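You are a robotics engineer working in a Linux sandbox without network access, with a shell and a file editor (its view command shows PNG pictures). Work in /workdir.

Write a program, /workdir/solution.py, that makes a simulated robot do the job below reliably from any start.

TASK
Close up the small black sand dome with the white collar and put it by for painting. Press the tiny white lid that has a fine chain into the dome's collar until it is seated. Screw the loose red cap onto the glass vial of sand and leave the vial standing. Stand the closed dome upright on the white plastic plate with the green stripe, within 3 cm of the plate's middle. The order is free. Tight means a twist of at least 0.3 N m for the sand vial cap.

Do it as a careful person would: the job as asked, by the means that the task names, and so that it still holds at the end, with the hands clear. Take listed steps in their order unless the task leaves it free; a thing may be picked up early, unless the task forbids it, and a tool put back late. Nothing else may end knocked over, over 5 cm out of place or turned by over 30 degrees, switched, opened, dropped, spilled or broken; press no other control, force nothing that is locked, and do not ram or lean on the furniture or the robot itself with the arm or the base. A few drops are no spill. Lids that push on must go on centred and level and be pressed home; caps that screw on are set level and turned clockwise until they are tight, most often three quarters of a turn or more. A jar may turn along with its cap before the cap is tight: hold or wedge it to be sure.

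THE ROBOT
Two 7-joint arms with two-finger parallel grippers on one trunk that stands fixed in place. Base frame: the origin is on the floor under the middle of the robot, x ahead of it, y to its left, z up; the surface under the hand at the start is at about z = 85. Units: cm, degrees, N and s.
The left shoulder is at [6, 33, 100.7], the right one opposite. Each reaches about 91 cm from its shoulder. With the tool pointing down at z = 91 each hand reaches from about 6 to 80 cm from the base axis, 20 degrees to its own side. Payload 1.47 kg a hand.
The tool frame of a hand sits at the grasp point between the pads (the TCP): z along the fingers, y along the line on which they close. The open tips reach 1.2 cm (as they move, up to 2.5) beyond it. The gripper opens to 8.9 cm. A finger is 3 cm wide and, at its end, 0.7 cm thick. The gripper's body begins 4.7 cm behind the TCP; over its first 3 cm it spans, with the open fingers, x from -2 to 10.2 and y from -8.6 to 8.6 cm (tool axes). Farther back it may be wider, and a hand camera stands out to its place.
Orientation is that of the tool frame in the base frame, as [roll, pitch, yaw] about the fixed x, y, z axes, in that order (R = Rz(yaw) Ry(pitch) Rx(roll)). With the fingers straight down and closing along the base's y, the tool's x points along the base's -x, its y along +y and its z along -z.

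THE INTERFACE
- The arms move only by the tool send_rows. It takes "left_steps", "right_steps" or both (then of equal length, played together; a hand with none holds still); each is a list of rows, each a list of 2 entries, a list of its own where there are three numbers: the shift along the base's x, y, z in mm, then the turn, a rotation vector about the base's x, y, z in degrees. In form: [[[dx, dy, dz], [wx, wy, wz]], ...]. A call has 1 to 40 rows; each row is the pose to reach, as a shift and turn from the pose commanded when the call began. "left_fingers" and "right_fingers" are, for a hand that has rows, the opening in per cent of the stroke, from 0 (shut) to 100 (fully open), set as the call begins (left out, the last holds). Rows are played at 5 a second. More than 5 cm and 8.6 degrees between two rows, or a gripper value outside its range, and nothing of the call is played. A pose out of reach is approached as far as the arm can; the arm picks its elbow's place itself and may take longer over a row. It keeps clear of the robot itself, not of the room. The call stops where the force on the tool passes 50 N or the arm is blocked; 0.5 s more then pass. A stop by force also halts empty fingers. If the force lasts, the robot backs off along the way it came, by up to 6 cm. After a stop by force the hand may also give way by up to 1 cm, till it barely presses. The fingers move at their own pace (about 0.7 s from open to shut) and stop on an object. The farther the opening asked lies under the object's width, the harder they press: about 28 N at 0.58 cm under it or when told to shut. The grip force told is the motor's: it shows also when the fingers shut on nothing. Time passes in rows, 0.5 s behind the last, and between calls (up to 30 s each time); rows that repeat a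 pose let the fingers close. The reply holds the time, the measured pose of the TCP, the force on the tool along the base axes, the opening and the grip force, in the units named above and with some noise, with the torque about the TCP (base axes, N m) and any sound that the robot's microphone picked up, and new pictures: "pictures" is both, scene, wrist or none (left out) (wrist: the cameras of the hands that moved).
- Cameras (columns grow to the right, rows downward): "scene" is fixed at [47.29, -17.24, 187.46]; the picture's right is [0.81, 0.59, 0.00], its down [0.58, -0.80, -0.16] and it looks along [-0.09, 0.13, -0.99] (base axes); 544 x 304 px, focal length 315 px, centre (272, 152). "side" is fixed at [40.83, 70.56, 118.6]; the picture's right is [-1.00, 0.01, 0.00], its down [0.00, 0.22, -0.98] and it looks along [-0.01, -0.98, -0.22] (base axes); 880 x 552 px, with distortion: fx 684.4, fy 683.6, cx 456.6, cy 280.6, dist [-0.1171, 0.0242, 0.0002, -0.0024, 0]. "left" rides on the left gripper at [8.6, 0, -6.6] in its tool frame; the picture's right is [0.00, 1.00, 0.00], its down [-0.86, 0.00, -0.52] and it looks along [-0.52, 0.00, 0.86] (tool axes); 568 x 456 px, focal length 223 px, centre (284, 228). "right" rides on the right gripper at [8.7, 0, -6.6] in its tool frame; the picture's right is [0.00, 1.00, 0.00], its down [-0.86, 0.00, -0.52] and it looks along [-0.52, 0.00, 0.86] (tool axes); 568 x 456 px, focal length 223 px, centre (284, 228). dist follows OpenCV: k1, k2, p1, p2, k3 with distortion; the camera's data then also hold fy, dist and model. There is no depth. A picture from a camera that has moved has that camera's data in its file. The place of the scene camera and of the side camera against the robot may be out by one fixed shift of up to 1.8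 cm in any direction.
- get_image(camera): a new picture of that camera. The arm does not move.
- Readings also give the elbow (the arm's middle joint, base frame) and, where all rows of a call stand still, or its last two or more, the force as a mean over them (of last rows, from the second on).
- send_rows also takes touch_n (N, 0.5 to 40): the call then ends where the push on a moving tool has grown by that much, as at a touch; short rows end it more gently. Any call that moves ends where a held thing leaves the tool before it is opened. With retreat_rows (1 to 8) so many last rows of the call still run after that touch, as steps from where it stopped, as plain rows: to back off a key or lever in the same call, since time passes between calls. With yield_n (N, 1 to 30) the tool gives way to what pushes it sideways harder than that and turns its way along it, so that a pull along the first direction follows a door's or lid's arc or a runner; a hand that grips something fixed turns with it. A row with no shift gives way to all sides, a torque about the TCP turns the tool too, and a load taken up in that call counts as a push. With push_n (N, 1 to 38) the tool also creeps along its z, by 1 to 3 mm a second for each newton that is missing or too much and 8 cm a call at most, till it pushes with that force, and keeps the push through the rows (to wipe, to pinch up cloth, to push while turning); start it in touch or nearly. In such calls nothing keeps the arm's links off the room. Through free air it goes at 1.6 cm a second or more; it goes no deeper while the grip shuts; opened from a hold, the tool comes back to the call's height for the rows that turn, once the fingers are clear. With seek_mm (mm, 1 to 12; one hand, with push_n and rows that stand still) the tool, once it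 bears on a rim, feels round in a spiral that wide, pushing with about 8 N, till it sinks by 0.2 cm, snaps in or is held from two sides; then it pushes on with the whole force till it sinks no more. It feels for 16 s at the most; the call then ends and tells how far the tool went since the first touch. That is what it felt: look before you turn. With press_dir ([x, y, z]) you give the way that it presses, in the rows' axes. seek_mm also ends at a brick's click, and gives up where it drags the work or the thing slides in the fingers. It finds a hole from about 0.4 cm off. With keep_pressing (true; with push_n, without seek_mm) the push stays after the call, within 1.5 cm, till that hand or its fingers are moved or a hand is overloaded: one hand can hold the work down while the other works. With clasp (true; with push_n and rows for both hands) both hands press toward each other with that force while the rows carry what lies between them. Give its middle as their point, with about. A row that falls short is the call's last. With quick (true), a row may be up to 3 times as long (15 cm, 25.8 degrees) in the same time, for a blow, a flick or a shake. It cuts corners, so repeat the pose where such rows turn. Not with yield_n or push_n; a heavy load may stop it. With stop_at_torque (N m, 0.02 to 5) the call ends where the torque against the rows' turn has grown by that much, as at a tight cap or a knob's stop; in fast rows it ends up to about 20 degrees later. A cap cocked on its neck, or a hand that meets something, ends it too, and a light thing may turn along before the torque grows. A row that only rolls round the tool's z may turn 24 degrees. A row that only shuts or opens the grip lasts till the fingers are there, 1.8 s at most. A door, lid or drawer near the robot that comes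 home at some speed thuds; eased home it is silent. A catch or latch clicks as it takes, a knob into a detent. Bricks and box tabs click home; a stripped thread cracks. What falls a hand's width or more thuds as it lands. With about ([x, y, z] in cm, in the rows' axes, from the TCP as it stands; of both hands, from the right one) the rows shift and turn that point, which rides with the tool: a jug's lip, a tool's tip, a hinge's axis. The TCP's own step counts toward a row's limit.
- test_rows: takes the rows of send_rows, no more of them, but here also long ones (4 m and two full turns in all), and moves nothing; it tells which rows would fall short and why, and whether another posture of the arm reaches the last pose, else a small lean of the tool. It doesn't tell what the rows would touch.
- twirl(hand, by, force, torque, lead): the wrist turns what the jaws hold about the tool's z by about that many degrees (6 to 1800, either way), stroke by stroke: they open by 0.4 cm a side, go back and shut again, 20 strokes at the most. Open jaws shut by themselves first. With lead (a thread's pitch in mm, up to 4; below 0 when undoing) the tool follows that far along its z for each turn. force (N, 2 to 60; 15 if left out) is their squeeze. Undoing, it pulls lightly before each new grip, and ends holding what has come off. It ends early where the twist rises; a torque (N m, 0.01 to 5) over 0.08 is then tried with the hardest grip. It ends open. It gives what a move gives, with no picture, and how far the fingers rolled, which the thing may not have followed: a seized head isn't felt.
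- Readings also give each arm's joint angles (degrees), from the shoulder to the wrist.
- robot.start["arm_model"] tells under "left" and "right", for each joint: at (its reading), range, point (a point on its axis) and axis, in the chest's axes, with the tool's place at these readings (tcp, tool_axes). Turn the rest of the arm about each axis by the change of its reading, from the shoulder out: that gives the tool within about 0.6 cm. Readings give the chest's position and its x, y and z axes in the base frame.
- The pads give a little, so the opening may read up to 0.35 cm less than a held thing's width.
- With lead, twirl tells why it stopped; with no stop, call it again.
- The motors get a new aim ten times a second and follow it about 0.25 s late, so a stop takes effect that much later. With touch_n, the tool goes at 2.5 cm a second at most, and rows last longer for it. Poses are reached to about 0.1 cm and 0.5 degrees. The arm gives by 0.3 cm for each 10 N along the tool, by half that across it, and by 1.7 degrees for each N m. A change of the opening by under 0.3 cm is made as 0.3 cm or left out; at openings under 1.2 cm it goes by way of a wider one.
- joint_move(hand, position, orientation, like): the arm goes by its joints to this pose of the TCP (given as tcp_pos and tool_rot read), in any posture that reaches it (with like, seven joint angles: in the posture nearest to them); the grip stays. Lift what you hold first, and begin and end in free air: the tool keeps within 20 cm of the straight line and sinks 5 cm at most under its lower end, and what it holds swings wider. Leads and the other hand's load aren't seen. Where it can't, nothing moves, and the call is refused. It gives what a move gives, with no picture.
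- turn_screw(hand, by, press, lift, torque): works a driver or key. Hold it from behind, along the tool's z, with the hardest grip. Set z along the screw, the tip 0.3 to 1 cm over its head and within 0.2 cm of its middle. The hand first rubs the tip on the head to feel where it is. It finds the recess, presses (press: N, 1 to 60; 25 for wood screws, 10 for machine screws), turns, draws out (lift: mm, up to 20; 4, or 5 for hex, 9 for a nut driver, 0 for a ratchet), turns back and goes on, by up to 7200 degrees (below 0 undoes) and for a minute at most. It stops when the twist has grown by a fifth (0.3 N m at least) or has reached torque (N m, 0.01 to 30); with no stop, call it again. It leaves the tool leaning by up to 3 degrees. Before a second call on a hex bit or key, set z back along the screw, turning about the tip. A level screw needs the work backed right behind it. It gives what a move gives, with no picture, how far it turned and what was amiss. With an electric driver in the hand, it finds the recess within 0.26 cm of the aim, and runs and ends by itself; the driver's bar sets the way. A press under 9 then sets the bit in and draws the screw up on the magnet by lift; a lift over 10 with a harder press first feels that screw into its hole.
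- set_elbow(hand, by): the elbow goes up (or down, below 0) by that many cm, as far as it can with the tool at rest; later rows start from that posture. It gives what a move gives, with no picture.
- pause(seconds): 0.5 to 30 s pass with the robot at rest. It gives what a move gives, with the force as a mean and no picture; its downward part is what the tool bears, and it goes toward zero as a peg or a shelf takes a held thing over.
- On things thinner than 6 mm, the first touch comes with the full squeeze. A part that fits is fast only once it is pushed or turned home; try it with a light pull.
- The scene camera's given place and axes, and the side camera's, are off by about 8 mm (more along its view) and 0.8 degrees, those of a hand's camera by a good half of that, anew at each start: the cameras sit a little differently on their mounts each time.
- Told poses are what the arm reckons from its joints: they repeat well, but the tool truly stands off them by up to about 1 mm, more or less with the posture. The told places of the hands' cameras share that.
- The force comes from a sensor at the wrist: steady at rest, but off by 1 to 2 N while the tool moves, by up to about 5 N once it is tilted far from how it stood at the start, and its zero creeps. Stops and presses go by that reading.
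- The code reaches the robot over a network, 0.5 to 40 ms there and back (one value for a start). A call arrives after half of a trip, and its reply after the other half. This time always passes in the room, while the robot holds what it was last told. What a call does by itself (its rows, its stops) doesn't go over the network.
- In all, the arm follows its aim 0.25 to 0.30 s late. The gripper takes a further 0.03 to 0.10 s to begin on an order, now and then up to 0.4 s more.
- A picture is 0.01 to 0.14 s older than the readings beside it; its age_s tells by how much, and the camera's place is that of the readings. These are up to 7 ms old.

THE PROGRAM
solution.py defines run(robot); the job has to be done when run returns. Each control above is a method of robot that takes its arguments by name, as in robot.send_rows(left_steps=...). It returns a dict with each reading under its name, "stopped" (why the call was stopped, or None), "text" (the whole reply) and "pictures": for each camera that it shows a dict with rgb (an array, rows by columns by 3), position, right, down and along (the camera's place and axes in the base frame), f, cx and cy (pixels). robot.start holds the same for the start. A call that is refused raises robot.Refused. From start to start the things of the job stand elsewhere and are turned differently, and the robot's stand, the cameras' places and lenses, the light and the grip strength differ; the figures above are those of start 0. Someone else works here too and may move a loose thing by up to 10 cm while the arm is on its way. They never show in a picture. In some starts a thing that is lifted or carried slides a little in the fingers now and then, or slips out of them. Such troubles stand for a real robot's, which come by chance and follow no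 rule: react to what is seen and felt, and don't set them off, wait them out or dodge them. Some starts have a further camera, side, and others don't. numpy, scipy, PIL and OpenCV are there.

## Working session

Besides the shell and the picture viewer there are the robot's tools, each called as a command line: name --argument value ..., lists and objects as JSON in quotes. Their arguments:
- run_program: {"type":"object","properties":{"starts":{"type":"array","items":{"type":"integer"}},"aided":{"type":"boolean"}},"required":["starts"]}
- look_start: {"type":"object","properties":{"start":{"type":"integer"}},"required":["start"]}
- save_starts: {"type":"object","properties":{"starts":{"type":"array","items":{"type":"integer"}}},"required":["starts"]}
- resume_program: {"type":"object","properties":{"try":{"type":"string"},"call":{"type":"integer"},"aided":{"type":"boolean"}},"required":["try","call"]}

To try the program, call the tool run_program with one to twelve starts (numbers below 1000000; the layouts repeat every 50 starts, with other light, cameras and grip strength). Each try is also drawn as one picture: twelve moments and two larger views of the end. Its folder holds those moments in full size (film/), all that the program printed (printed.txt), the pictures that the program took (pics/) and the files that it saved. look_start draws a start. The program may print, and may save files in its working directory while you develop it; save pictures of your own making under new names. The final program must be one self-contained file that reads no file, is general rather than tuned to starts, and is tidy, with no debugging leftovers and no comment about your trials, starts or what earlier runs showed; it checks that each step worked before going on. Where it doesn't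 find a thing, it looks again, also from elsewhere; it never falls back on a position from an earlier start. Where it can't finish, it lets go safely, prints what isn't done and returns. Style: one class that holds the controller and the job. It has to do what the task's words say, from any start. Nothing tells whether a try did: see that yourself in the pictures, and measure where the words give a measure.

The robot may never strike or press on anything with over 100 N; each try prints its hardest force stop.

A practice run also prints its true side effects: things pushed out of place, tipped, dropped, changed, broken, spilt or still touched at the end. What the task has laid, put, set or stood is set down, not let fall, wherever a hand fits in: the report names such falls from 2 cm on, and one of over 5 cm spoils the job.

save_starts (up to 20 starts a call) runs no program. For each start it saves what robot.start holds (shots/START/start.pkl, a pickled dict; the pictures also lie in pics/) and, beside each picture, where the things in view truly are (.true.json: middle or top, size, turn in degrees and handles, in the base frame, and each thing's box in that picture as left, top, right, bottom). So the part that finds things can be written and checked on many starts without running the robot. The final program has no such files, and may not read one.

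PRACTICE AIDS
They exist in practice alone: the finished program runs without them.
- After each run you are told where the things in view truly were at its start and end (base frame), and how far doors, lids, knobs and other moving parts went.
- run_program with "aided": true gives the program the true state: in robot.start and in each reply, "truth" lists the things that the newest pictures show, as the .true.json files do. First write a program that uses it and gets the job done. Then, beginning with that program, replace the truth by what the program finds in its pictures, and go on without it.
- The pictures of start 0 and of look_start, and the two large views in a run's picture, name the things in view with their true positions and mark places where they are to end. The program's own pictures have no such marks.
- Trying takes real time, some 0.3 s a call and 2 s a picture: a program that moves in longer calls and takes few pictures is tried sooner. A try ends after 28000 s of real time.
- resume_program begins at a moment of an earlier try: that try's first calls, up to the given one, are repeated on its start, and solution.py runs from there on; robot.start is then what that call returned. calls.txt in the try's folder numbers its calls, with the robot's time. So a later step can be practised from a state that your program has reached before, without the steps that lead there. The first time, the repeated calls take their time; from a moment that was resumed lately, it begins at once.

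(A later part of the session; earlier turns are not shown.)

View /tmp/a.png

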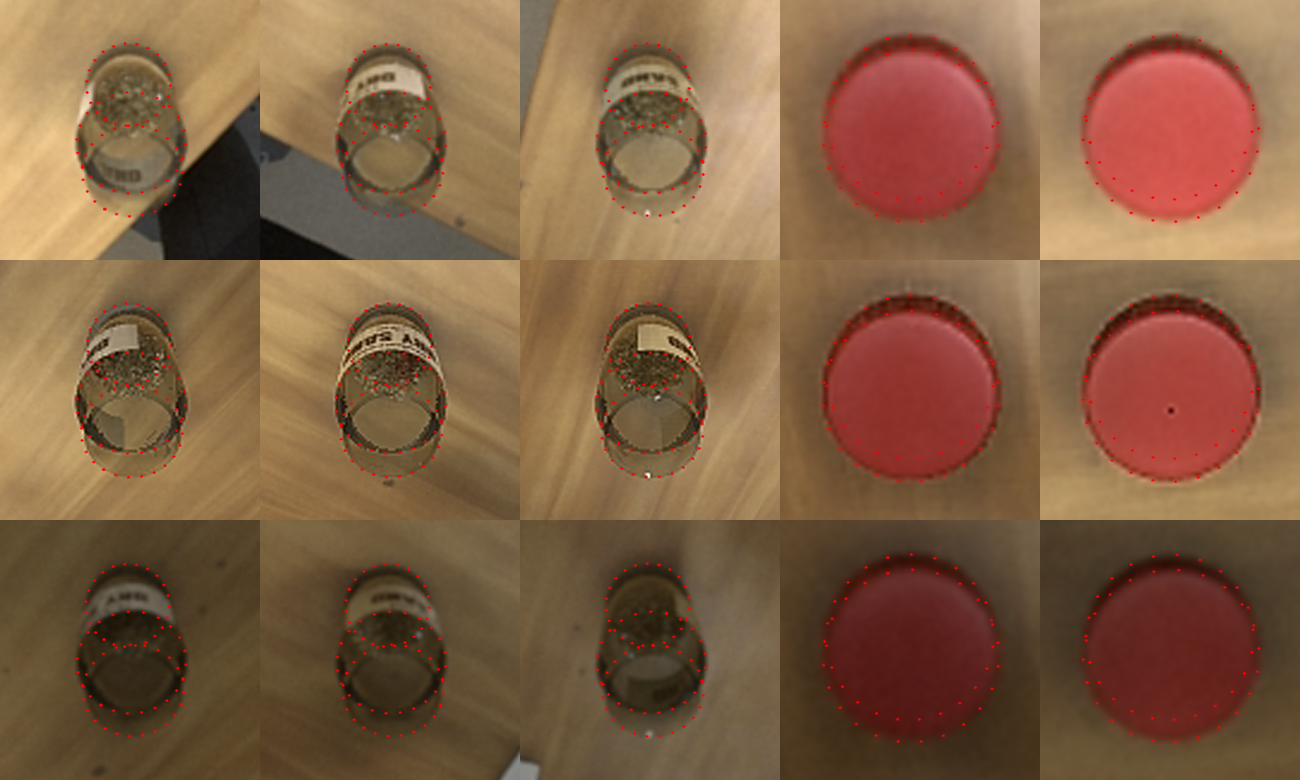

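```bash
cd /workdir; ls; wc -l src/*.py dev/*.py; cat src/0_head.py src/1_arms.py
```

```text
__pycache__
dev
lst.py
pics
runs
shots
solution.py
src
start0
   90 src/0_head.py
   99 src/1_arms.py
  108 src/2_eyes.py
   51 src/3_relief.py
   79 src/3b_room.py
   75 src/4_find.py
   52 src/5_fit.py
  106 src/6_locate.py
  112 src/7_lid.py
   45 dev/ba.py
   61 dev/base.py
   19 dev/e1.py
   24 dev/e10.py
   23 dev/e11.py
   23 dev/e12.py
   22 dev/e13.py
   27 dev/e14.py
   17 dev/e15.py
    6 dev/e16.py
   23 dev/e17.py
    9 dev/e18.py
   13 dev/e19.py
    9 dev/e2.py
   25 dev/e20.py
   28 dev/e21.py
   30 dev/e22.py
   19 dev/e3.py
   10 dev/e4.py
   13 dev/e5.py
   16 dev/e6.py
   15 dev/e7.py
   14 dev/e8.py
   14 dev/e9.py
    8 dev/ed.py
   24 dev/geo.py
   24 dev/hm.py
   17 dev/kin.py
   12 dev/lay.py
   51 dev/lib.py
   79 dev/off.py
   13 dev/t.py
   62 dev/t2.py
   34 dev/t3.py
   49 dev/view.py
   74 dev/wrap.py
 1724 total
"""Close the sand dome, cap the sand vial and stand the dome on the plate."""
import itertools
from types import SimpleNamespace

import cv2
import numpy as np
from scipy import ndimage
from scipy.optimize import least_squares
from scipy.spatial.transform import Rotation

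UP = np.array([0.0, 0.0, 1.0])
SIDE = {"left": 1, "right": -1}
OTHER = {"left": "right", "right": "left"}
STROKE = 8.89
CELL, RISE = 0.2, 0.4
AREA = (np.array([20.0, -54.0]), np.array([90.0, 58.0]))
# Where the left hand looks over the bench from, as x, y, yaw and lean; the right hand mirrors it.
SURVEY = [(46, 24, 10, 0), (62, 26, 70, -25), (60, 10, 30, 10), (52, 16, 150, -10), (44, 2, 100, -25)]

# Turned shapes as (height along the axis, radius), in cm.
LID = np.array([(-0.6, 0.55), (-0.07, 0.64), (0.14, 0.64), (0.33, 0.48)])
COLLAR = np.array([(0.0, 0.95)])
CAP = np.array([(-0.55, 1.45), (0.5, 1.45)])
VIAL = np.array([(0.1, 1.38), (5.0, 1.38), (6.6, 1.15)])
LID_YAW = 280
CHAIN = 3.2
PLATE = np.array([12.0, 8.4])
# Each thing's shape, its stuff and the ways it may rest, as the height of the shape's origin and the tilt.
LIES = {"dome": (COLLAR, "white", [(4.35, 0)]), "vial": (VIAL, None, [(0, 0)]),
        "cap": (CAP, "red", [(0.55, 0), (1.45, 90)]), "lid": (LID, "white", [(-0.55, 76), (-0.3, 0)])}
NEAR_MERIT = {"dome": 0.2, "vial": 0.08, "cap": 0.12, "lid": 0.12, "plate": 0.4}
# The radius and the height that each thing takes up as it stands.
BULK = {"dome": (2.3, 4.9), "vial": (1.5, 7.0), "cap": (1.5, 1.2), "lid": (0.9, 1.5)}


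def unit(v):
    return np.asarray(v, float) / np.linalg.norm(v, axis=-1, keepdims=True)


def heading(yaw, tilt=90.0):
    """The direction with this bearing, so many degrees off the vertical."""
    yaw, tilt = np.radians(np.broadcast_arrays(yaw, tilt))
    return np.stack([np.cos(yaw) * np.sin(tilt), np.sin(yaw) * np.sin(tilt), np.cos(tilt)], axis=-1)


def attitude(angles):
    """Tool axes for (yaw, lean, roll). At zero the fingers point down, with the camera toward the robot."""
    yaw, lean, roll = angles
    return Rotation.from_euler("ZYX", [yaw, -lean, roll], degrees=True).as_matrix() * [-1, 1, -1]


def tip_reach(gap):
    """How far the finger tips stand beyond the TCP."""
    return np.sqrt(5.5 ** 2 - ((gap - 1.8) / 2) ** 2) - 3


def gripper_boxes(gap):
    """The gripper as boxes (x, y and z ranges) in the tool frame."""
    inner, tip = gap / 2, tip_reach(gap)
    finger = [(-1.5, 1.5, inner, inner + 0.7, tip - 3.8, tip),
              (-0.8, 0.8, inner + 0.7, inner + 1.35, tip - 4.5, tip - 1),
              (-1.4, 1.4, inner + 0.3, inner + 1.8, tip - 6.5, tip - 3.8)]
    finger += [(-0.7, 0.7, inner + 1.5 + 0.9 * k, inner + 2.4 + 0.9 * k, tip - 6.3 - 0.5 * k, tip - 4.9 - 0.5 * k)
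               for k in range(4)]
    mirrored = [(x0, x1, -y1, -y0, z0, z1) for x0, x1, y0, y1, z0, z1 in finger]
    body = [(-2.3, 2.3, -5.1, 5.1, -8, -4.6), (-3.7, 3.7, -5, 5, -17, -8),
            (-5.6, -3.3, -1.7, 1.7, -12, -8.3), (7.4, 11, -1.3, 1.3, -10, -5.8), (-4.8, 4.8, -4.8, 4.8, -29, -17)]
    return np.array(finger + mirrored + body).reshape(-1, 3, 2)


class Job:
    class Setback(Exception):
        """A step did not go as planned."""

    def __init__(self, robot):
        self.robot, self.state = robot, robot.start
        self.random = np.random.default_rng(0)
        self.aim = {hand: (None, np.zeros(3)) for hand in SIDE}
        self.mount = {hand: np.zeros(6) for hand in SIDE}
        self.matches = {hand: [] for hand in SIDE}
        self.overview = {hand: [] for hand in SIDE}
        self.load = {hand: None for hand in SIDE}
        self.table = 85.0
        self.relief = np.zeros(self.cell(AREA[1]), np.float32)
        self.places, self.chosen, self.misses = {}, [], []
        self.threaded = False
        self.map_room()
        for hand in SIDE:
            self.aim_here(hand)

    # ---- the arms ----

    def pose(self, hand):
        return (np.array(self.state[hand + "_tcp_pos"], float),
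                Rotation.from_euler("xyz", self.state[hand + "_tool_rot"], degrees=True).as_matrix())

    def gap(self, hand):
        return self.state[hand + "_finger_gap"]

    def aim_here(self, hand):
        place, axes = self.pose(hand)
        angles = Rotation.from_matrix(axes * [-1, 1, -1]).as_euler("ZYX", degrees=True) * [1, -1, 1]
        angles[0] += 360 * np.round((self.aim[hand][1][0] - angles[0]) / 360)
        self.aim[hand] = place, angles

    @staticmethod
    def line(start, goal, step=4.0, turn=8.0):
        """Poses (place and angles in one) that lead straight from start to goal."""
        count = int(max(np.linalg.norm(goal[:3] - start[:3]) / step, np.linalg.norm(goal[3:] - start[3:]) / turn)) + 1
        return np.linspace(start, goal, count + 1)[1:]

    def follow(self, hand, way, gap=None, hold=1, **options):
        """Go along poses. Returns whether a touch or twist that was asked for ended the move."""
        way = np.vstack([way] + [way[-1]] * hold)
        if gap is not None:
            options[hand + "_fingers"] = float(np.clip(100 * gap / STROKE, 0, 100))
        most = 20 if np.ptp(way[:, 3:], axis=0).sum() > 150 else 40
        for part in np.split(way, range(most, len(way), most)):
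            base, back = self.aim[hand][0], attitude(self.aim[hand][1]).T
            rows = [[(10 * (pose[:3] - base)).tolist(),
                     Rotation.from_matrix(attitude(pose[3:]) @ back).as_rotvec(degrees=True).tolist()] for pose in part]
            self.state = self.robot.send_rows(**{hand + "_steps": rows}, **options)
            self.aim[hand] = part[-1, :3], part[-1, 3:]
            stopped = self.state["stopped"]
            if stopped:
                self.aim_here(hand)
                if "left the tool" in stopped or not options.keys() & {"touch_n", "stop_at_torque"}:
                    raise self.Setback(stopped)
                return True
        place, axes = self.pose(hand)
        twist = Rotation.from_matrix(axes @ attitude(way[-1, 3:]).T).magnitude()
        if np.linalg.norm(place - way[-1, :3]) > 1.2 or twist > 0.1:
            self.aim_here(hand)
            raise self.Setback(f"the {hand} hand fell short")
        return False

    def move(self, hand, place=None, angles=None, step=4.0, turn=8.0, **options):
        start = np.concatenate(self.aim[hand])
        goal = np.concatenate([start[:3] if place is None else place, start[3:] if angles is None else angles])
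        return self.follow(hand, self.line(start, goal, step, turn), **options)

    def shift(self, hand, by, **options):
        return self.move(hand, self.aim[hand][0] + by, **options)

    def fingers(self, hand, gap):
        self.move(hand, gap=gap, hold=4)

    def holds(self, hand, width):
        return self.state[hand + "_finger_force"] > 4 and abs(self.gap(hand) - width) < 0.2 + 0.08 * width

    @staticmethod
    def span(hand, place, angles):
        """The way from the shoulder to the wrist."""
        return place - 24.7 * attitude(angles)[:, 2] - [6, 33 * SIDE[hand], 100.7]

    def spare_reach(self, hand, place, angles):
        span, along = self.span(hand, place, angles), attitude(angles)[:, 2]
        return 62.5 - np.hypot(np.linalg.norm(np.cross(span, along)) - 7.6, span @ along)

    def reaches(self, hand, place, angles):
        return (self.spare_reach(hand, place, angles) > 0 and np.linalg.norm(self.span(hand, place, angles)) > 24
                and 20 <= angles[0] * SIDE[hand] <= 290)

    @staticmethod
    def inward(hand, place):
        """The bearing from a place to the arm's shoulder, counted as for the left arm."""
        return np.degrees(np.arctan2(33 - SIDE[hand] * place[1], 6 - place[0])) % 360

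    def straighten(self, hand):
        """Bring the elbow back over the line from the shoulder to the hand, so that no joint nears its end."""
        if abs(self.state[hand + "_joint angles"][2]) < 25:
            return
        place, angles = self.aim[hand]
        inward = self.inward(hand, place)
        like = [180 - inward, 10, 0, 100, 0, 90, np.clip(SIDE[hand] * angles[0] - inward, -170, 170)]
        try:
            self.state = self.robot.joint_move(
                hand=hand, position=place.tolist(), like=[float(angle) for angle in like],
                orientation=Rotation.from_matrix(attitude(angles)).as_euler("xyz", degrees=True).tolist())
        except self.robot.Refused:
            pass

    def park(self, hand):
        place = np.array([32, 40 * SIDE[hand], self.table + 28])
        if np.linalg.norm(self.aim[hand][0] - place) > 1:
            self.travel(hand, place, np.array([90.0 * SIDE[hand], 0, 0]))
            self.straighten(hand)
```

```bash
cd /workdir; cat src/2_eyes.py src/3_relief.py src/3b_room.py
```

```text
    # ---- pictures and the cameras' mounts ----

    def look(self, hand):
        return self.take_in(hand, self.robot.get_image(camera=hand)["pictures"][hand])

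    def take_in(self, hand, picture):
        u, _, v = np.linalg.svd(np.column_stack([picture["right"], picture["down"], picture["along"]]))
        view = SimpleNamespace(
            hand=hand, rgb=np.asarray(picture["rgb"], np.float32), told=(np.array(picture["position"], float), u @ v),
            lens=np.array([[picture["f"], 0, picture["cx"] - 0.5], [0, picture["f"], picture["cy"] - 0.5], [0, 0, 1]]),
            tool=self.pose(hand), gap=self.gap(hand))
        view.log = np.log(view.rgb + 12)
        view.grey = view.log.mean(2)
        view.free = self.free_pixels(view)
        return view

    def free_pixels(self, view, margin=4):
        """Where the gripper does not hide the scene."""
        mask = np.ones(view.grey.shape, np.uint8)
        place, axes = view.tool
        for box in gripper_boxes(view.gap)[:14]:
            corners = np.array(list(itertools.product(*box))) @ axes.T + place
            cv2.fillConvexPoly(mask, cv2.convexHull(self.project(view, corners).round().astype(np.int32)), 0)
        mask[int(len(mask) * 0.86):] = 0
        return cv2.erode(mask, None, iterations=margin if self.mount[view.hand].any() else 20)

    def camera(self, view, mount=None):
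        """The camera's place and axes, corrected for how it sits on its mount."""
        mount = self.mount[view.hand] if mount is None else mount
        place, axes = view.told
        return place + axes @ mount[:3], axes @ Rotation.from_rotvec(mount[3:6]).as_matrix()

    def project(self, view, points):
        place, axes = self.camera(view)
        seen = (np.asarray(points) - place) @ (view.lens @ axes.T).T
        return seen[..., :2] / np.maximum(seen[..., 2:], 0.5)

    def plane(self, view, z):
        """The homography from (x, y) on the level plane at z to the view's pixels."""
        place, axes = self.camera(view)
        return view.lens @ axes.T @ np.column_stack([[1, 0, 0], [0, 1, 0], z * UP - place])

    def flatten(self, view, image, z, grid, outside=0, how=cv2.INTER_LINEAR):
        """An image of the view, drawn onto a grid (corner, cell, shape) on the level plane at z."""
        (x, y), cell, shape = grid
        onto = self.plane(view, z) @ [[0, cell, x], [cell, 0, y], [0, 0, 1]]
        flat = cv2.warpPerspective(image, onto, shape[::-1], flags=how | cv2.WARP_INVERSE_MAP, borderValue=[outside] * 4)
        flat[np.add.outer(onto[2, 1] * np.arange(shape[0]), onto[2, 0] * np.arange(shape[1])) + onto[2, 2] < 1] = outside
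        return flat

    @staticmethod
    def grain(grey, size=2.0):
        """The fine texture of an image, with its contrast evened out."""
        fine = grey - cv2.GaussianBlur(grey, (0, 0), size)
        return fine / np.sqrt(cv2.GaussianBlur(fine * fine, (0, 0), size * 1.5) + 0.004 ** 2)

    def match_table(self, one, two, coarse):
        """Rays, in each camera's axes, to the same patches of the table top."""
        places = [self.camera(view)[0] for view in (one, two)]
        cell = coarse * (max(places[0][2], places[1][2]) - self.table) / one.lens[0, 0]
        size = int(520 / coarse)
        corner = (places[0] + places[1])[:2] / 2 - cell * size / 2
        grid, flats, shared = (corner, cell, (size, size)), [], 1
        for view, place in zip((one, two), places):
            blur = 0.8 * cell * view.lens[0, 0] / (place[2] - self.table)
            flat = self.flatten(view, cv2.GaussianBlur(view.grey, (0, 0), blur), self.table, grid)
            flats.append(np.uint8(np.clip(128 + 45 * self.grain(flat, 3.0), 0, 255)))
            shared = shared & self.flatten(view, view.free, self.table, grid)
        spots = np.argwhere(cv2.erode(shared, np.ones((25, 25), np.uint8))[::10, ::10])[:, ::-1].astype(np.float32) * 10
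        if len(spots) < 10:
            return None
        ahead = cv2.calcOpticalFlowPyrLK(*flats, spots, None, winSize=(25, 25), maxLevel=1)[0]
        back, _, error = cv2.calcOpticalFlowPyrLK(*flats[::-1], ahead, None, winSize=(25, 25), maxLevel=1)
        good = (np.linalg.norm(back - spots, axis=1) < 0.3) & (error[:, 0] < 32)
        rays = []
        for view, found in ((one, spots), (two, ahead)):
            place, axes = self.camera(view)
            points = np.column_stack([corner + found[good, ::-1] * cell, np.full(good.sum(), self.table)])
            rays.append((points - place) @ axes)
        return one, two, *rays, cell

    def calibrate(self, views, rounds=(1,)):
        """Fit one hand's camera mount and the table's height so that the views agree on the table top."""
        hand, settled = views[0].hand, 10 * any(self.matches.values())

        def misses(values):
            found = [values[:6] / [3, 3, 3, 0.03, 0.03, 0.03], [(values[6] - self.table) * settled]]
            for one, two, rays1, rays2, cell in matches:
                spots = []
                for view, rays in ((one, rays1), (two, rays2)):
                    place, axes = self.camera(view, values)
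                    rays = rays @ axes.T
                    spots.append(place + rays * ((values[6] - place[2]) / rays[:, 2:]))
                found.append((spots[0] - spots[1])[:, :2].ravel() / cell)
            return np.concatenate(found)

        for coarse in rounds:
            matches = [self.match_table(one, two, coarse) for one, two in itertools.combinations(views, 2)]
            matches = self.matches[hand] + [match for match in matches if match]
            values = np.append(self.mount[hand], self.table)
            for scale in (1, 0.25):
                values = least_squares(misses, values, loss="cauchy", f_scale=scale,
                                       x_scale=[1, 1, 1, 0.03, 0.03, 0.03, 1]).x
            self.mount[hand], self.table = values[:6], self.table if settled else values[6]
        self.matches[hand] = matches
        for view in views:
            view.free = self.free_pixels(view)

    # ---- the relief of the table ----

    def sweep(self, views):
        """Give each view the height of what its pixels show, by trying level planes against the other views."""
        rows, columns = views[0].grey.shape
        marks = []
        for view in views:
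            soft = cv2.GaussianBlur(view.log, (0, 0), 0.7)
            grey = soft.mean(2)
            marks.append(np.dstack([0.5 * self.grain(grey), 2 * (grey - np.median(grey[view.free > 0])),
                                    4 * (soft[..., 0] - soft[..., 2]), 9 * (1 - view.free)]).astype(np.float32))
        for view, own in zip(views, marks):
            room = self.camera(view)[0][2] - self.table
            levels = self.table + room * (1 - 1 / np.append(np.arange(0.995, 1.09, 0.005), 1.09 * 1.012 ** np.arange(75)))
            best, view.heights = np.full((2, rows, columns), 1.3, np.float32)
            view.heights[:] = np.nan
            for z in levels:
                first, second = np.full((2, rows, columns), 3, np.float32)
                back = np.linalg.inv(self.plane(view, z))
                for other, theirs in zip(views, marks):
                    if other is not view:
                        moved = cv2.warpPerspective(theirs, self.plane(other, z) @ back, (columns, rows),
                                                    flags=cv2.INTER_LINEAR | cv2.WARP_INVERSE_MAP, borderValue=[9] * 4)
                        cost = cv2.blur(np.minimum(cv2.transform(cv2.absdiff(moved, own), np.ones((1, 4))), 2), (7, 7))
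                        first, second = np.minimum(first, cost), np.minimum(second, np.maximum(first, cost))
                cost = (first + second) / 2 + 0.04 * (z > self.table + 1.8)
                better = (cost < best) & (view.free > 0)
                best[better], view.heights[better] = cost[better], z
            view.heights = cv2.medianBlur(np.nan_to_num(view.heights), 5)
            view.heights[view.heights == 0] = np.nan

    def fuse(self, views, low, high):
        """Redraw the relief between two corners from swept views, wherever enough of them see it."""
        first, last = (np.clip(self.cell(corner), 0, self.relief.shape) for corner in (low, high))
        window = np.s_[first[0]:last[0], first[1]:last[1]]
        grid = (AREA[0] + first * CELL, CELL, tuple(last - first))
        relief, sure = np.zeros(grid[2], np.float32), np.zeros(grid[2], bool)
        for height in np.arange(0, 19, 0.15):
            z = self.table + height
            below = z - np.array([self.flatten(view, view.heights, z, grid, np.nan, cv2.INTER_NEAREST) for view in views])
            slack = 0.2 + 0.03 * height
            hits, free = (abs(below) < slack).sum(0), (below > slack).sum(0)
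            solid = (hits >= 2) & (hits > 2 * free) & ((free == 0) | (height < 6) | (hits >= 4))
            relief[solid] = height - np.where(abs(below) < slack, below, 0).sum(0)[solid] / hits[solid]
            sure |= solid
        self.relief[window][sure] = relief[sure]

    @staticmethod
    def cell(point):
        return np.round((np.asarray(point)[..., :2] - AREA[0]) / CELL).astype(int)

    def map_room(self, without=None, floor=0.0):
        """Work out, level by level, how far each cell is from whatever stands there, but for one thing."""
        relief = cv2.morphologyEx(self.relief, cv2.MORPH_OPEN, np.ones((2, 2), np.uint8))
        relief = cv2.morphologyEx(relief, cv2.MORPH_CLOSE, np.ones((5, 5), np.uint8))
        spots = AREA[0] + np.stack(np.indices(relief.shape), axis=-1) * CELL
        for name, (radius, height) in BULK.items():
            if name in self.places:
                away = np.linalg.norm(spots - self.places[name][:2], axis=2)
                relief[away < radius + 0.6] = 0
                relief[away < radius] = 0 if name == without else height
        self.room = []
        for height in np.arange(0, 22, RISE):
            solid = np.uint8(relief > max(height - RISE, floor + 0.4))
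            self.room.append(np.minimum(cv2.distanceTransform(1 - solid, cv2.DIST_L2, 5), 50)
                             - cv2.distanceTransform(solid, cv2.DIST_L2, 3).clip(0, 50))
        self.room = np.array(self.room) * np.float32(CELL)

    @staticmethod
    def skin(boxes):
        """Points over the faces of boxes."""
        points = []
        for box in boxes:
            pitch = 0.35 if np.ptp(box, axis=1).prod() < 25 else 0.9
            block = np.stack(np.meshgrid(*[np.linspace(*span, int(np.ptp(span) / pitch) + 2) for span in box]), axis=-1)
            face = np.ones(block.shape[:3], bool)
            face[1:-1, 1:-1, 1:-1] = False
            points.append(block[face])
        return np.vstack(points)

    def leeway(self, points):
        """How far each point is, sideways, from the nearest obstacle."""
        index = np.column_stack([(points[:, 2] - self.table) / RISE, (points[:, :2] - AREA[0]) / CELL])
        return ndimage.map_coordinates(self.room, index.T, order=1, mode="nearest")

    def clearance(self, skin, place, angles):
        return self.leeway(skin @ attitude(angles).T + place).min()

    def choose(self, hand, gap, options, way=UP):
        """Of grasps (place, angles, cost) that are come at from this way, the best in reach, with its whole cost."""
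        skin, rated = self.skin(gripper_boxes(gap)), []
        for place, angles, cost in options:
            if self.reaches(hand, place, angles):
                axes = attitude(angles)
                back = -unit(axes[:, 2] * [1, 1, 0]) if way is None else way
                leeway = np.min([self.leeway(skin @ axes.T + place + back * far) for far in (0, 1, 2.5, 5)], axis=0)
                cost += (np.clip(0.6 - leeway, 0, 1.2) ** 2).sum()
                cost += 12 * sum(np.linalg.norm(place - at) < 2 and abs(angles - how).max() < 4 for at, how in self.misses)
                rated.append((place, angles, cost))
        place, angles, cost = min(rated, key=lambda option: option[2], default=(None, None, np.inf))
        self.chosen = [(place, angles)] if rated else []
        return place, angles, cost

    def route(self, hand, start, goal, z, step):
        """Poses up to z, across and down. The tool swings round only while it hangs down, and stays in reach."""
        ends = [np.concatenate([end[:2], [max(end[2], z)], end[3:]]) for end in (start, goal)]
        swing = [np.concatenate([part * ends[1][:3] + (1 - part) * ends[0][:3], end[3:4], np.clip(end[4:], -20, 20)])
                 for part, end in ((0.3, start), (0.7, goal)) if abs(goal[3] - start[3]) > 65]
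        corners = [start, ends[0], *swing, ends[1], goal]
        way = np.vstack([self.line(*pair, step) for pair in itertools.pairwise(corners)])
        for pose in way[:-1]:
            pose[:3] += heading(SIDE[hand] * self.inward(hand, pose)) * max(0, -self.spare_reach(hand, pose[:3], pose[3:]))
        return way

    def travel(self, hand, place, angles, gap=None, step=3.5):
        """Go to a pose through free air, no higher than the things on the way demand."""
        skin = self.skin(gripper_boxes(max(self.gap(hand), gap or 0)))
        if self.load[hand] is not None:
            skin = np.vstack([skin, self.load[hand]])
        start, goal = np.concatenate(self.aim[hand]), np.concatenate([place, angles])
        for z in np.arange(min(start[2], goal[2], self.table + 28), self.table + 29):
            way = self.route(hand, start, goal, z, step)
            level = [pose for pose in self.route(hand, start, goal, z, 1.5) if pose[2] > z - 0.01]
            room = [self.clearance(skin, pose[:3] - UP, pose[3:]) for pose in level]
            if min(room) > min(1.5, room[0] - 0.1, room[-1] - 0.1) > 0:
                break
        self.follow(hand, way, gap)
        if abs(self.state[hand + "_joint angles"][2]) > 40:
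            self.state = self.robot.set_elbow(hand=hand, by=25)
```

```bash
cd /workdir; cat src/4_find.py src/5_fit.py src/6_locate.py
```

```text
    # ---- finding the things ----

    def likeness(self, view, stuff):
        """How much each pixel looks like this stuff, from 0 to 1."""
        def ramp(values, no, yes):
            return np.clip((values - no) / (yes - no), 0, 1)

        red, green, blue = cv2.split(view.log)
        wood = (view.free > 0) & (red - blue > 0.3)
        warm, light = red - blue - np.median((red - blue)[wood]) + 0.58, view.grey - np.median(view.grey[wood])
        if stuff == "black":
            return ramp(light, -0.5, -1.3)
        if stuff == "red":
            return ramp(red - green, 0.3, 0.65)
        if stuff == "green":
            return ramp(green - red, 0.0, 0.08) * ramp(green - blue, 0.08, 0.2)
        white = ramp(abs(warm), 0.5, 0.15) * ramp(light, -0.7, -0.1)
        if stuff == "white":
            return white
        if stuff == "small white":
            height = np.nan_to_num(view.heights) - np.float32(self.table)
            return white * ramp(height, 0.7, 1.1) * ramp(height, 2.6, 2.1)
        around = [cv2.medianBlur(np.uint8(np.clip(image * 80 + 128, 0, 255)), 71) / np.float32(80) - 1.6
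                  for image in (light, warm)]
        return (ramp(np.maximum((around[0] - light) / 0.3, (around[1] - warm) / 0.15), 0.15, 1)
                * ramp(light, -1.3, -0.9) * ramp(warm, 0.1, 0.25) * ramp(red - green, 0.45, 0.3))

    def section(self, views, stuff, height):
        """How much the views agree that this stuff fills each cell at this height."""
        grid = (AREA[0], CELL, self.relief.shape)
        seen = np.sort([self.flatten(view, np.where(view.free, self.likeness(view, stuff), np.float32(np.nan)),
                                     self.table + height, grid, np.nan) for view in views], axis=0)
        count = (~np.isnan(seen)).sum(0)
        lower = np.arange(len(views))[:, None, None] < (count + 1) // 2
        return np.where(count >= 2, np.where(lower, seen, 0).sum(0) / np.maximum((count + 1) // 2, 1), 0).astype(np.float32)

    @staticmethod
    def band(image, inner, outer):
        """The mean over a ring round each cell."""
        reach = np.arange(-int(outer / CELL), int(outer / CELL) + 1) * CELL
        radius = np.hypot(*np.meshgrid(reach, reach))
        ring = np.float32((radius >= inner) & (radius <= outer))
        return cv2.filter2D(image, -1, ring / ring.sum())

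    @staticmethod
    def oblong(image):
        """How much the image stands out, round each cell, in the shape of the plate."""
        spots = (np.stack(np.indices((85, 85)), axis=-1) - 42) * CELL
        found = []
        for angle in range(0, 180, 6):
            beyond = (abs(spots @ heading([angle, angle + 90])[:, :2].T) - PLATE / 2).max(2)
            inside, outside = np.float32(beyond < 0), np.float32((beyond > 0) & (beyond < 1))
            found.append(cv2.filter2D(image, -1, inside / inside.sum() - outside / outside.sum()))
        return np.max(found, axis=0)

    def spot(self, views, name):
        """Places where the thing may be, with their merit, the best first."""
        def blob(stuff, height, inner, outer):
            cut = self.section(views, stuff, height)
            return self.band(cut, 0, inner) - self.band(cut, outer, outer * 1.4)

        if name == "dome":
            merit = np.minimum(blob("black", 2.0, 2.0, 2.9) * 1.5, self.band(self.section(views, "white", 4.4), 0.6, 0.9) * 1.5)
        elif name == "cap":
            merit = blob("red", 0.8, 1.2, 1.9)
        elif name == "vial":
            merit = (blob("sand", 1.0, 1.3, 2.0) + blob("sand", 3.0, 1.3, 2.0) + blob("sand", 5.0, 1.3, 2.0)) / 3
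        elif name == "plate":
            stripe = self.section(views, "green", 0.4)
            merit = np.minimum(self.oblong(np.maximum(self.section(views, "white", 0.4), stripe)), 20 * self.band(stripe, 0, 4))
        else:
            merit = np.maximum(blob("small white", 1.0, 0.5, 1.1), blob("small white", 1.4, 0.5, 1.1))
        peaks = np.argwhere((merit == ndimage.maximum_filter(merit, 15)) & (merit > 0.15))
        return sorted(((merit[tuple(peak)], AREA[0] + peak * CELL) for peak in peaks), key=lambda found: -found[0])

    # ---- fitting shapes to the pictures ----

    @staticmethod
    def sample(image, pixels):
        pixels = np.float32(pixels).reshape(len(pixels), -1, 2)
        return cv2.remap(image, pixels[..., 0], pixels[..., 1], cv2.INTER_LINEAR)

    def outline(self, view, shape, centres, axes):
        """For each pose of a turned shape: its middle in the view, points round its outline and their normals."""
        one = unit(np.cross(axes, [0.31, 0.23, 0.11]))
        turn = heading(np.arange(0, 360, 15))[:, :2]
        rim = np.einsum("tk,knd->ntd", turn, np.array([one, np.cross(axes, one)]))
        rims = np.concatenate([(centres + axes * height)[:, None] + rim * radius for height, radius in shape], axis=1)
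        pixels = self.project(view, rims)
        middle = pixels.mean(1, keepdims=True)
        ways = heading(np.arange(0, 360, 7.5))[:, :2]
        reach = ((pixels - middle) @ ways.T).max(1)[:, None] / np.maximum(ways @ ways.T, 1e-3)
        return middle, middle + reach.min(2)[..., None] * ways, ways[reach.argmin(2)]

    def judge(self, views, shape, stuff):
        """A function that tells, for each view, how well poses (x, y, z, bearing, tilt) fit the edges in it."""
        images = []
        for view in views:
            red, _, blue = cv2.split(view.log)
            colour = view.log[..., 0] - view.log[..., 1] if stuff == "red" else red - blue
            like = np.ones_like(red) if stuff is None else self.likeness(view, stuff)
            images.append(cv2.GaussianBlur(np.dstack([view.grey, 1.5 * colour, like, np.float32(view.free)]), (0, 0), 0.6))

        def merits(poses):
            found = []
            for view, image in zip(views, images):
                middle, rim, normals = self.outline(view, shape, poses[:, :3], heading(poses[:, 3], poses[:, 4]))
                near, far, inside = (self.sample(image, pixels) for pixels in
                                     (rim - 0.8 * normals, rim + 0.8 * normals, rim - 2.0 * normals))
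                edge = np.sqrt(np.linalg.norm(near[..., :2] - far[..., :2], axis=2) + 0.02) - 0.15
                found.append((edge * inside[..., 2] * far[..., 3] - 0.15 * (1 - inside[..., 2])).mean(1))
            return np.array(found)

        return merits

    def climb(self, merits, guess, spread, leash=0):
        """The best pose near a guess, by random search, with its merit. The leash is the cost of straying."""
        kept, merit = np.empty((0, len(guess))), np.empty(0)
        for k in range(22):
            seeds = kept[self.random.integers(len(kept), size=80)] if k else np.tile(guess, (240, 1))
            tries = seeds + self.random.normal(size=seeds.shape) * spread * 0.84 ** k
            kept = np.vstack([kept, tries])
            merit = np.append(merit, merits(tries).mean(0) - ((tries - guess) ** 2 * leash).sum(1))
            best = np.argsort(-merit)[:12]
            kept, merit = kept[best], merit[best]
        return kept.mean(0), merit[0]

    # ---- locating ----

    def survey(self, hand):
        """Look over one half of the bench from above."""
        self.park(OTHER[hand])
        views = []
        for x, y, yaw, lean in SURVEY:
            place = np.array([x, y * SIDE[hand], self.table + 24])
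            self.travel(hand, place, np.array([yaw * SIDE[hand], lean, 0.0]), STROKE)
            views.append(self.look(hand))
        if not self.matches[hand]:
            self.calibrate(views, rounds=(4, 2, 1))
        self.sweep(views)
        self.overview[hand] = views
        self.fuse(self.overview["left"] + self.overview["right"], *AREA)
        self.map_room()

    def scan(self, hand, spot, height, yaws, gap=STROKE):
        """Pictures from above a spot, from several sides."""
        skin, views = self.skin(gripper_boxes(gap)), []
        yaws = SIDE[hand] * np.array(yaws, float)
        for yaw in yaws[::1 if abs(yaws[0] - self.aim[hand][1][0]) < abs(yaws[-1] - self.aim[hand][1][0]) else -1]:
            place, angles = np.append(spot[:2], self.table + height) + 3 * heading(yaw), np.array([yaw, 0, 0])
            while self.spare_reach(hand, place, angles) < 0:
                place = place + heading(SIDE[hand] * self.inward(hand, place))
            while place[2] < self.table + 24 and self.clearance(skin, place - UP, angles) < 1:
                place = place + UP
            self.travel(hand, place, angles, gap)
            views.append(self.look(hand))
        return views

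    def fit(self, views, name, spot):
        """The pose (x, y, z, bearing, tilt) of a thing that the views show near a spot, with its merit."""
        if name == "plate":
            return np.append(spot, self.table + 0.4), 1
        shape, stuff, lies = LIES[name]
        pixels = [self.project(view, [[*spot, self.table + 1]]) for view in views]
        views = [view for view, pixel in zip(views, pixels) if self.sample(view.free, pixel)[0, 0]][:4] or views
        merits, found, base = self.judge(views, shape, stuff), [], self.table
        if name == "lid":
            base += ndimage.median_filter(self.relief, 3)[tuple(self.cell(spot))]
        for height, tilt in lies:
            for bearing in range(0, 360, 90) if tilt else [0]:
                guess = np.array([*spot, base + height, bearing, tilt])
                found.append(self.climb(merits, guess, np.array([0.22, 0.22, 0.1, 30 * (tilt > 0), 0]), [0, 0, 0.25, 0, 0]))
        return max(found, key=lambda fitted: fitted[1])

    def find(self, views, name, near=(6, 0), within=80):
        """Poses that the thing may have, as far as these views tell, with their merit, the best first."""
        found = []
        for merit, spot in [found for found in self.spot(views, name) if np.linalg.norm(found[1] - near) < within][:5]:
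            pose, shaped = self.fit(views, name, spot)
            found.append((merit * shaped, pose))
        return sorted(found, key=lambda rated: -rated[0])

    def has_chain(self, views, lid):
        """Whether a chain or its bar lies beside the lid."""
        merits, guess = self.bar_judge(views), lid[:3] - 1.5 * heading(lid[3]) * (lid[4] > 30) - 0.5 * UP
        return any(self.climb(merits, np.append(guess, [bearing, 90]), np.array([1, 1, 0.05, 30, 0]),
                              [0.01, 0.01, 1, 0, 0])[1] > 0.08 for bearing in range(0, 180, 30))

    def inspect(self, hand, name, spot):
        """Look for a thing closely round a spot. Returns its pose, or None."""
        for _ in range(3):
            views = self.scan(hand, spot, 12, (40, 105, 170, 235) if name == "lid" else (50, 130, 210))
            self.calibrate(views)
            if name == "lid":
                self.sweep(views)
                self.fuse(views, spot[:2] - 12, spot[:2] + 12)
            near = [pose for merit, pose in self.find(views, name, spot[:2], 13)
                    if merit > NEAR_MERIT[name] and (name != "lid" or self.has_chain(views, pose))]
            if not near:
                return None
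            if np.linalg.norm(near[0][:2] - spot[:2]) < 3:
                return near[0]
            spot = near[0]
        return None

    def candidates(self, name):
        """Spots to look for a thing at: where it was last, then what the surveys suggest, old and new."""
        if name in self.places:
            yield self.places[name]
        for fresh in (False, True):
            for hand in SIDE if fresh else ():
                self.survey(hand)
            for _, pose in self.find(self.overview["left"] + self.overview["right"], name)[:3]:
                yield pose

    def locate(self, hand, name):
        for spot in self.candidates(name):
            self.park(OTHER[hand])
            pose = self.inspect(hand, name, spot)
            if pose is not None:
                self.places[name] = pose
                self.map_room()
                return pose
        raise self.Setback(f"the {name} is not to be found")

    def take_stock(self):
        for hand in SIDE:
            self.survey(hand)
        for name in ("dome", "vial", "cap", "plate"):
            for _, pose in self.find(self.overview["left"] + self.overview["right"], name)[:1]:
                self.places[name] = pose
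        self.map_room()
```

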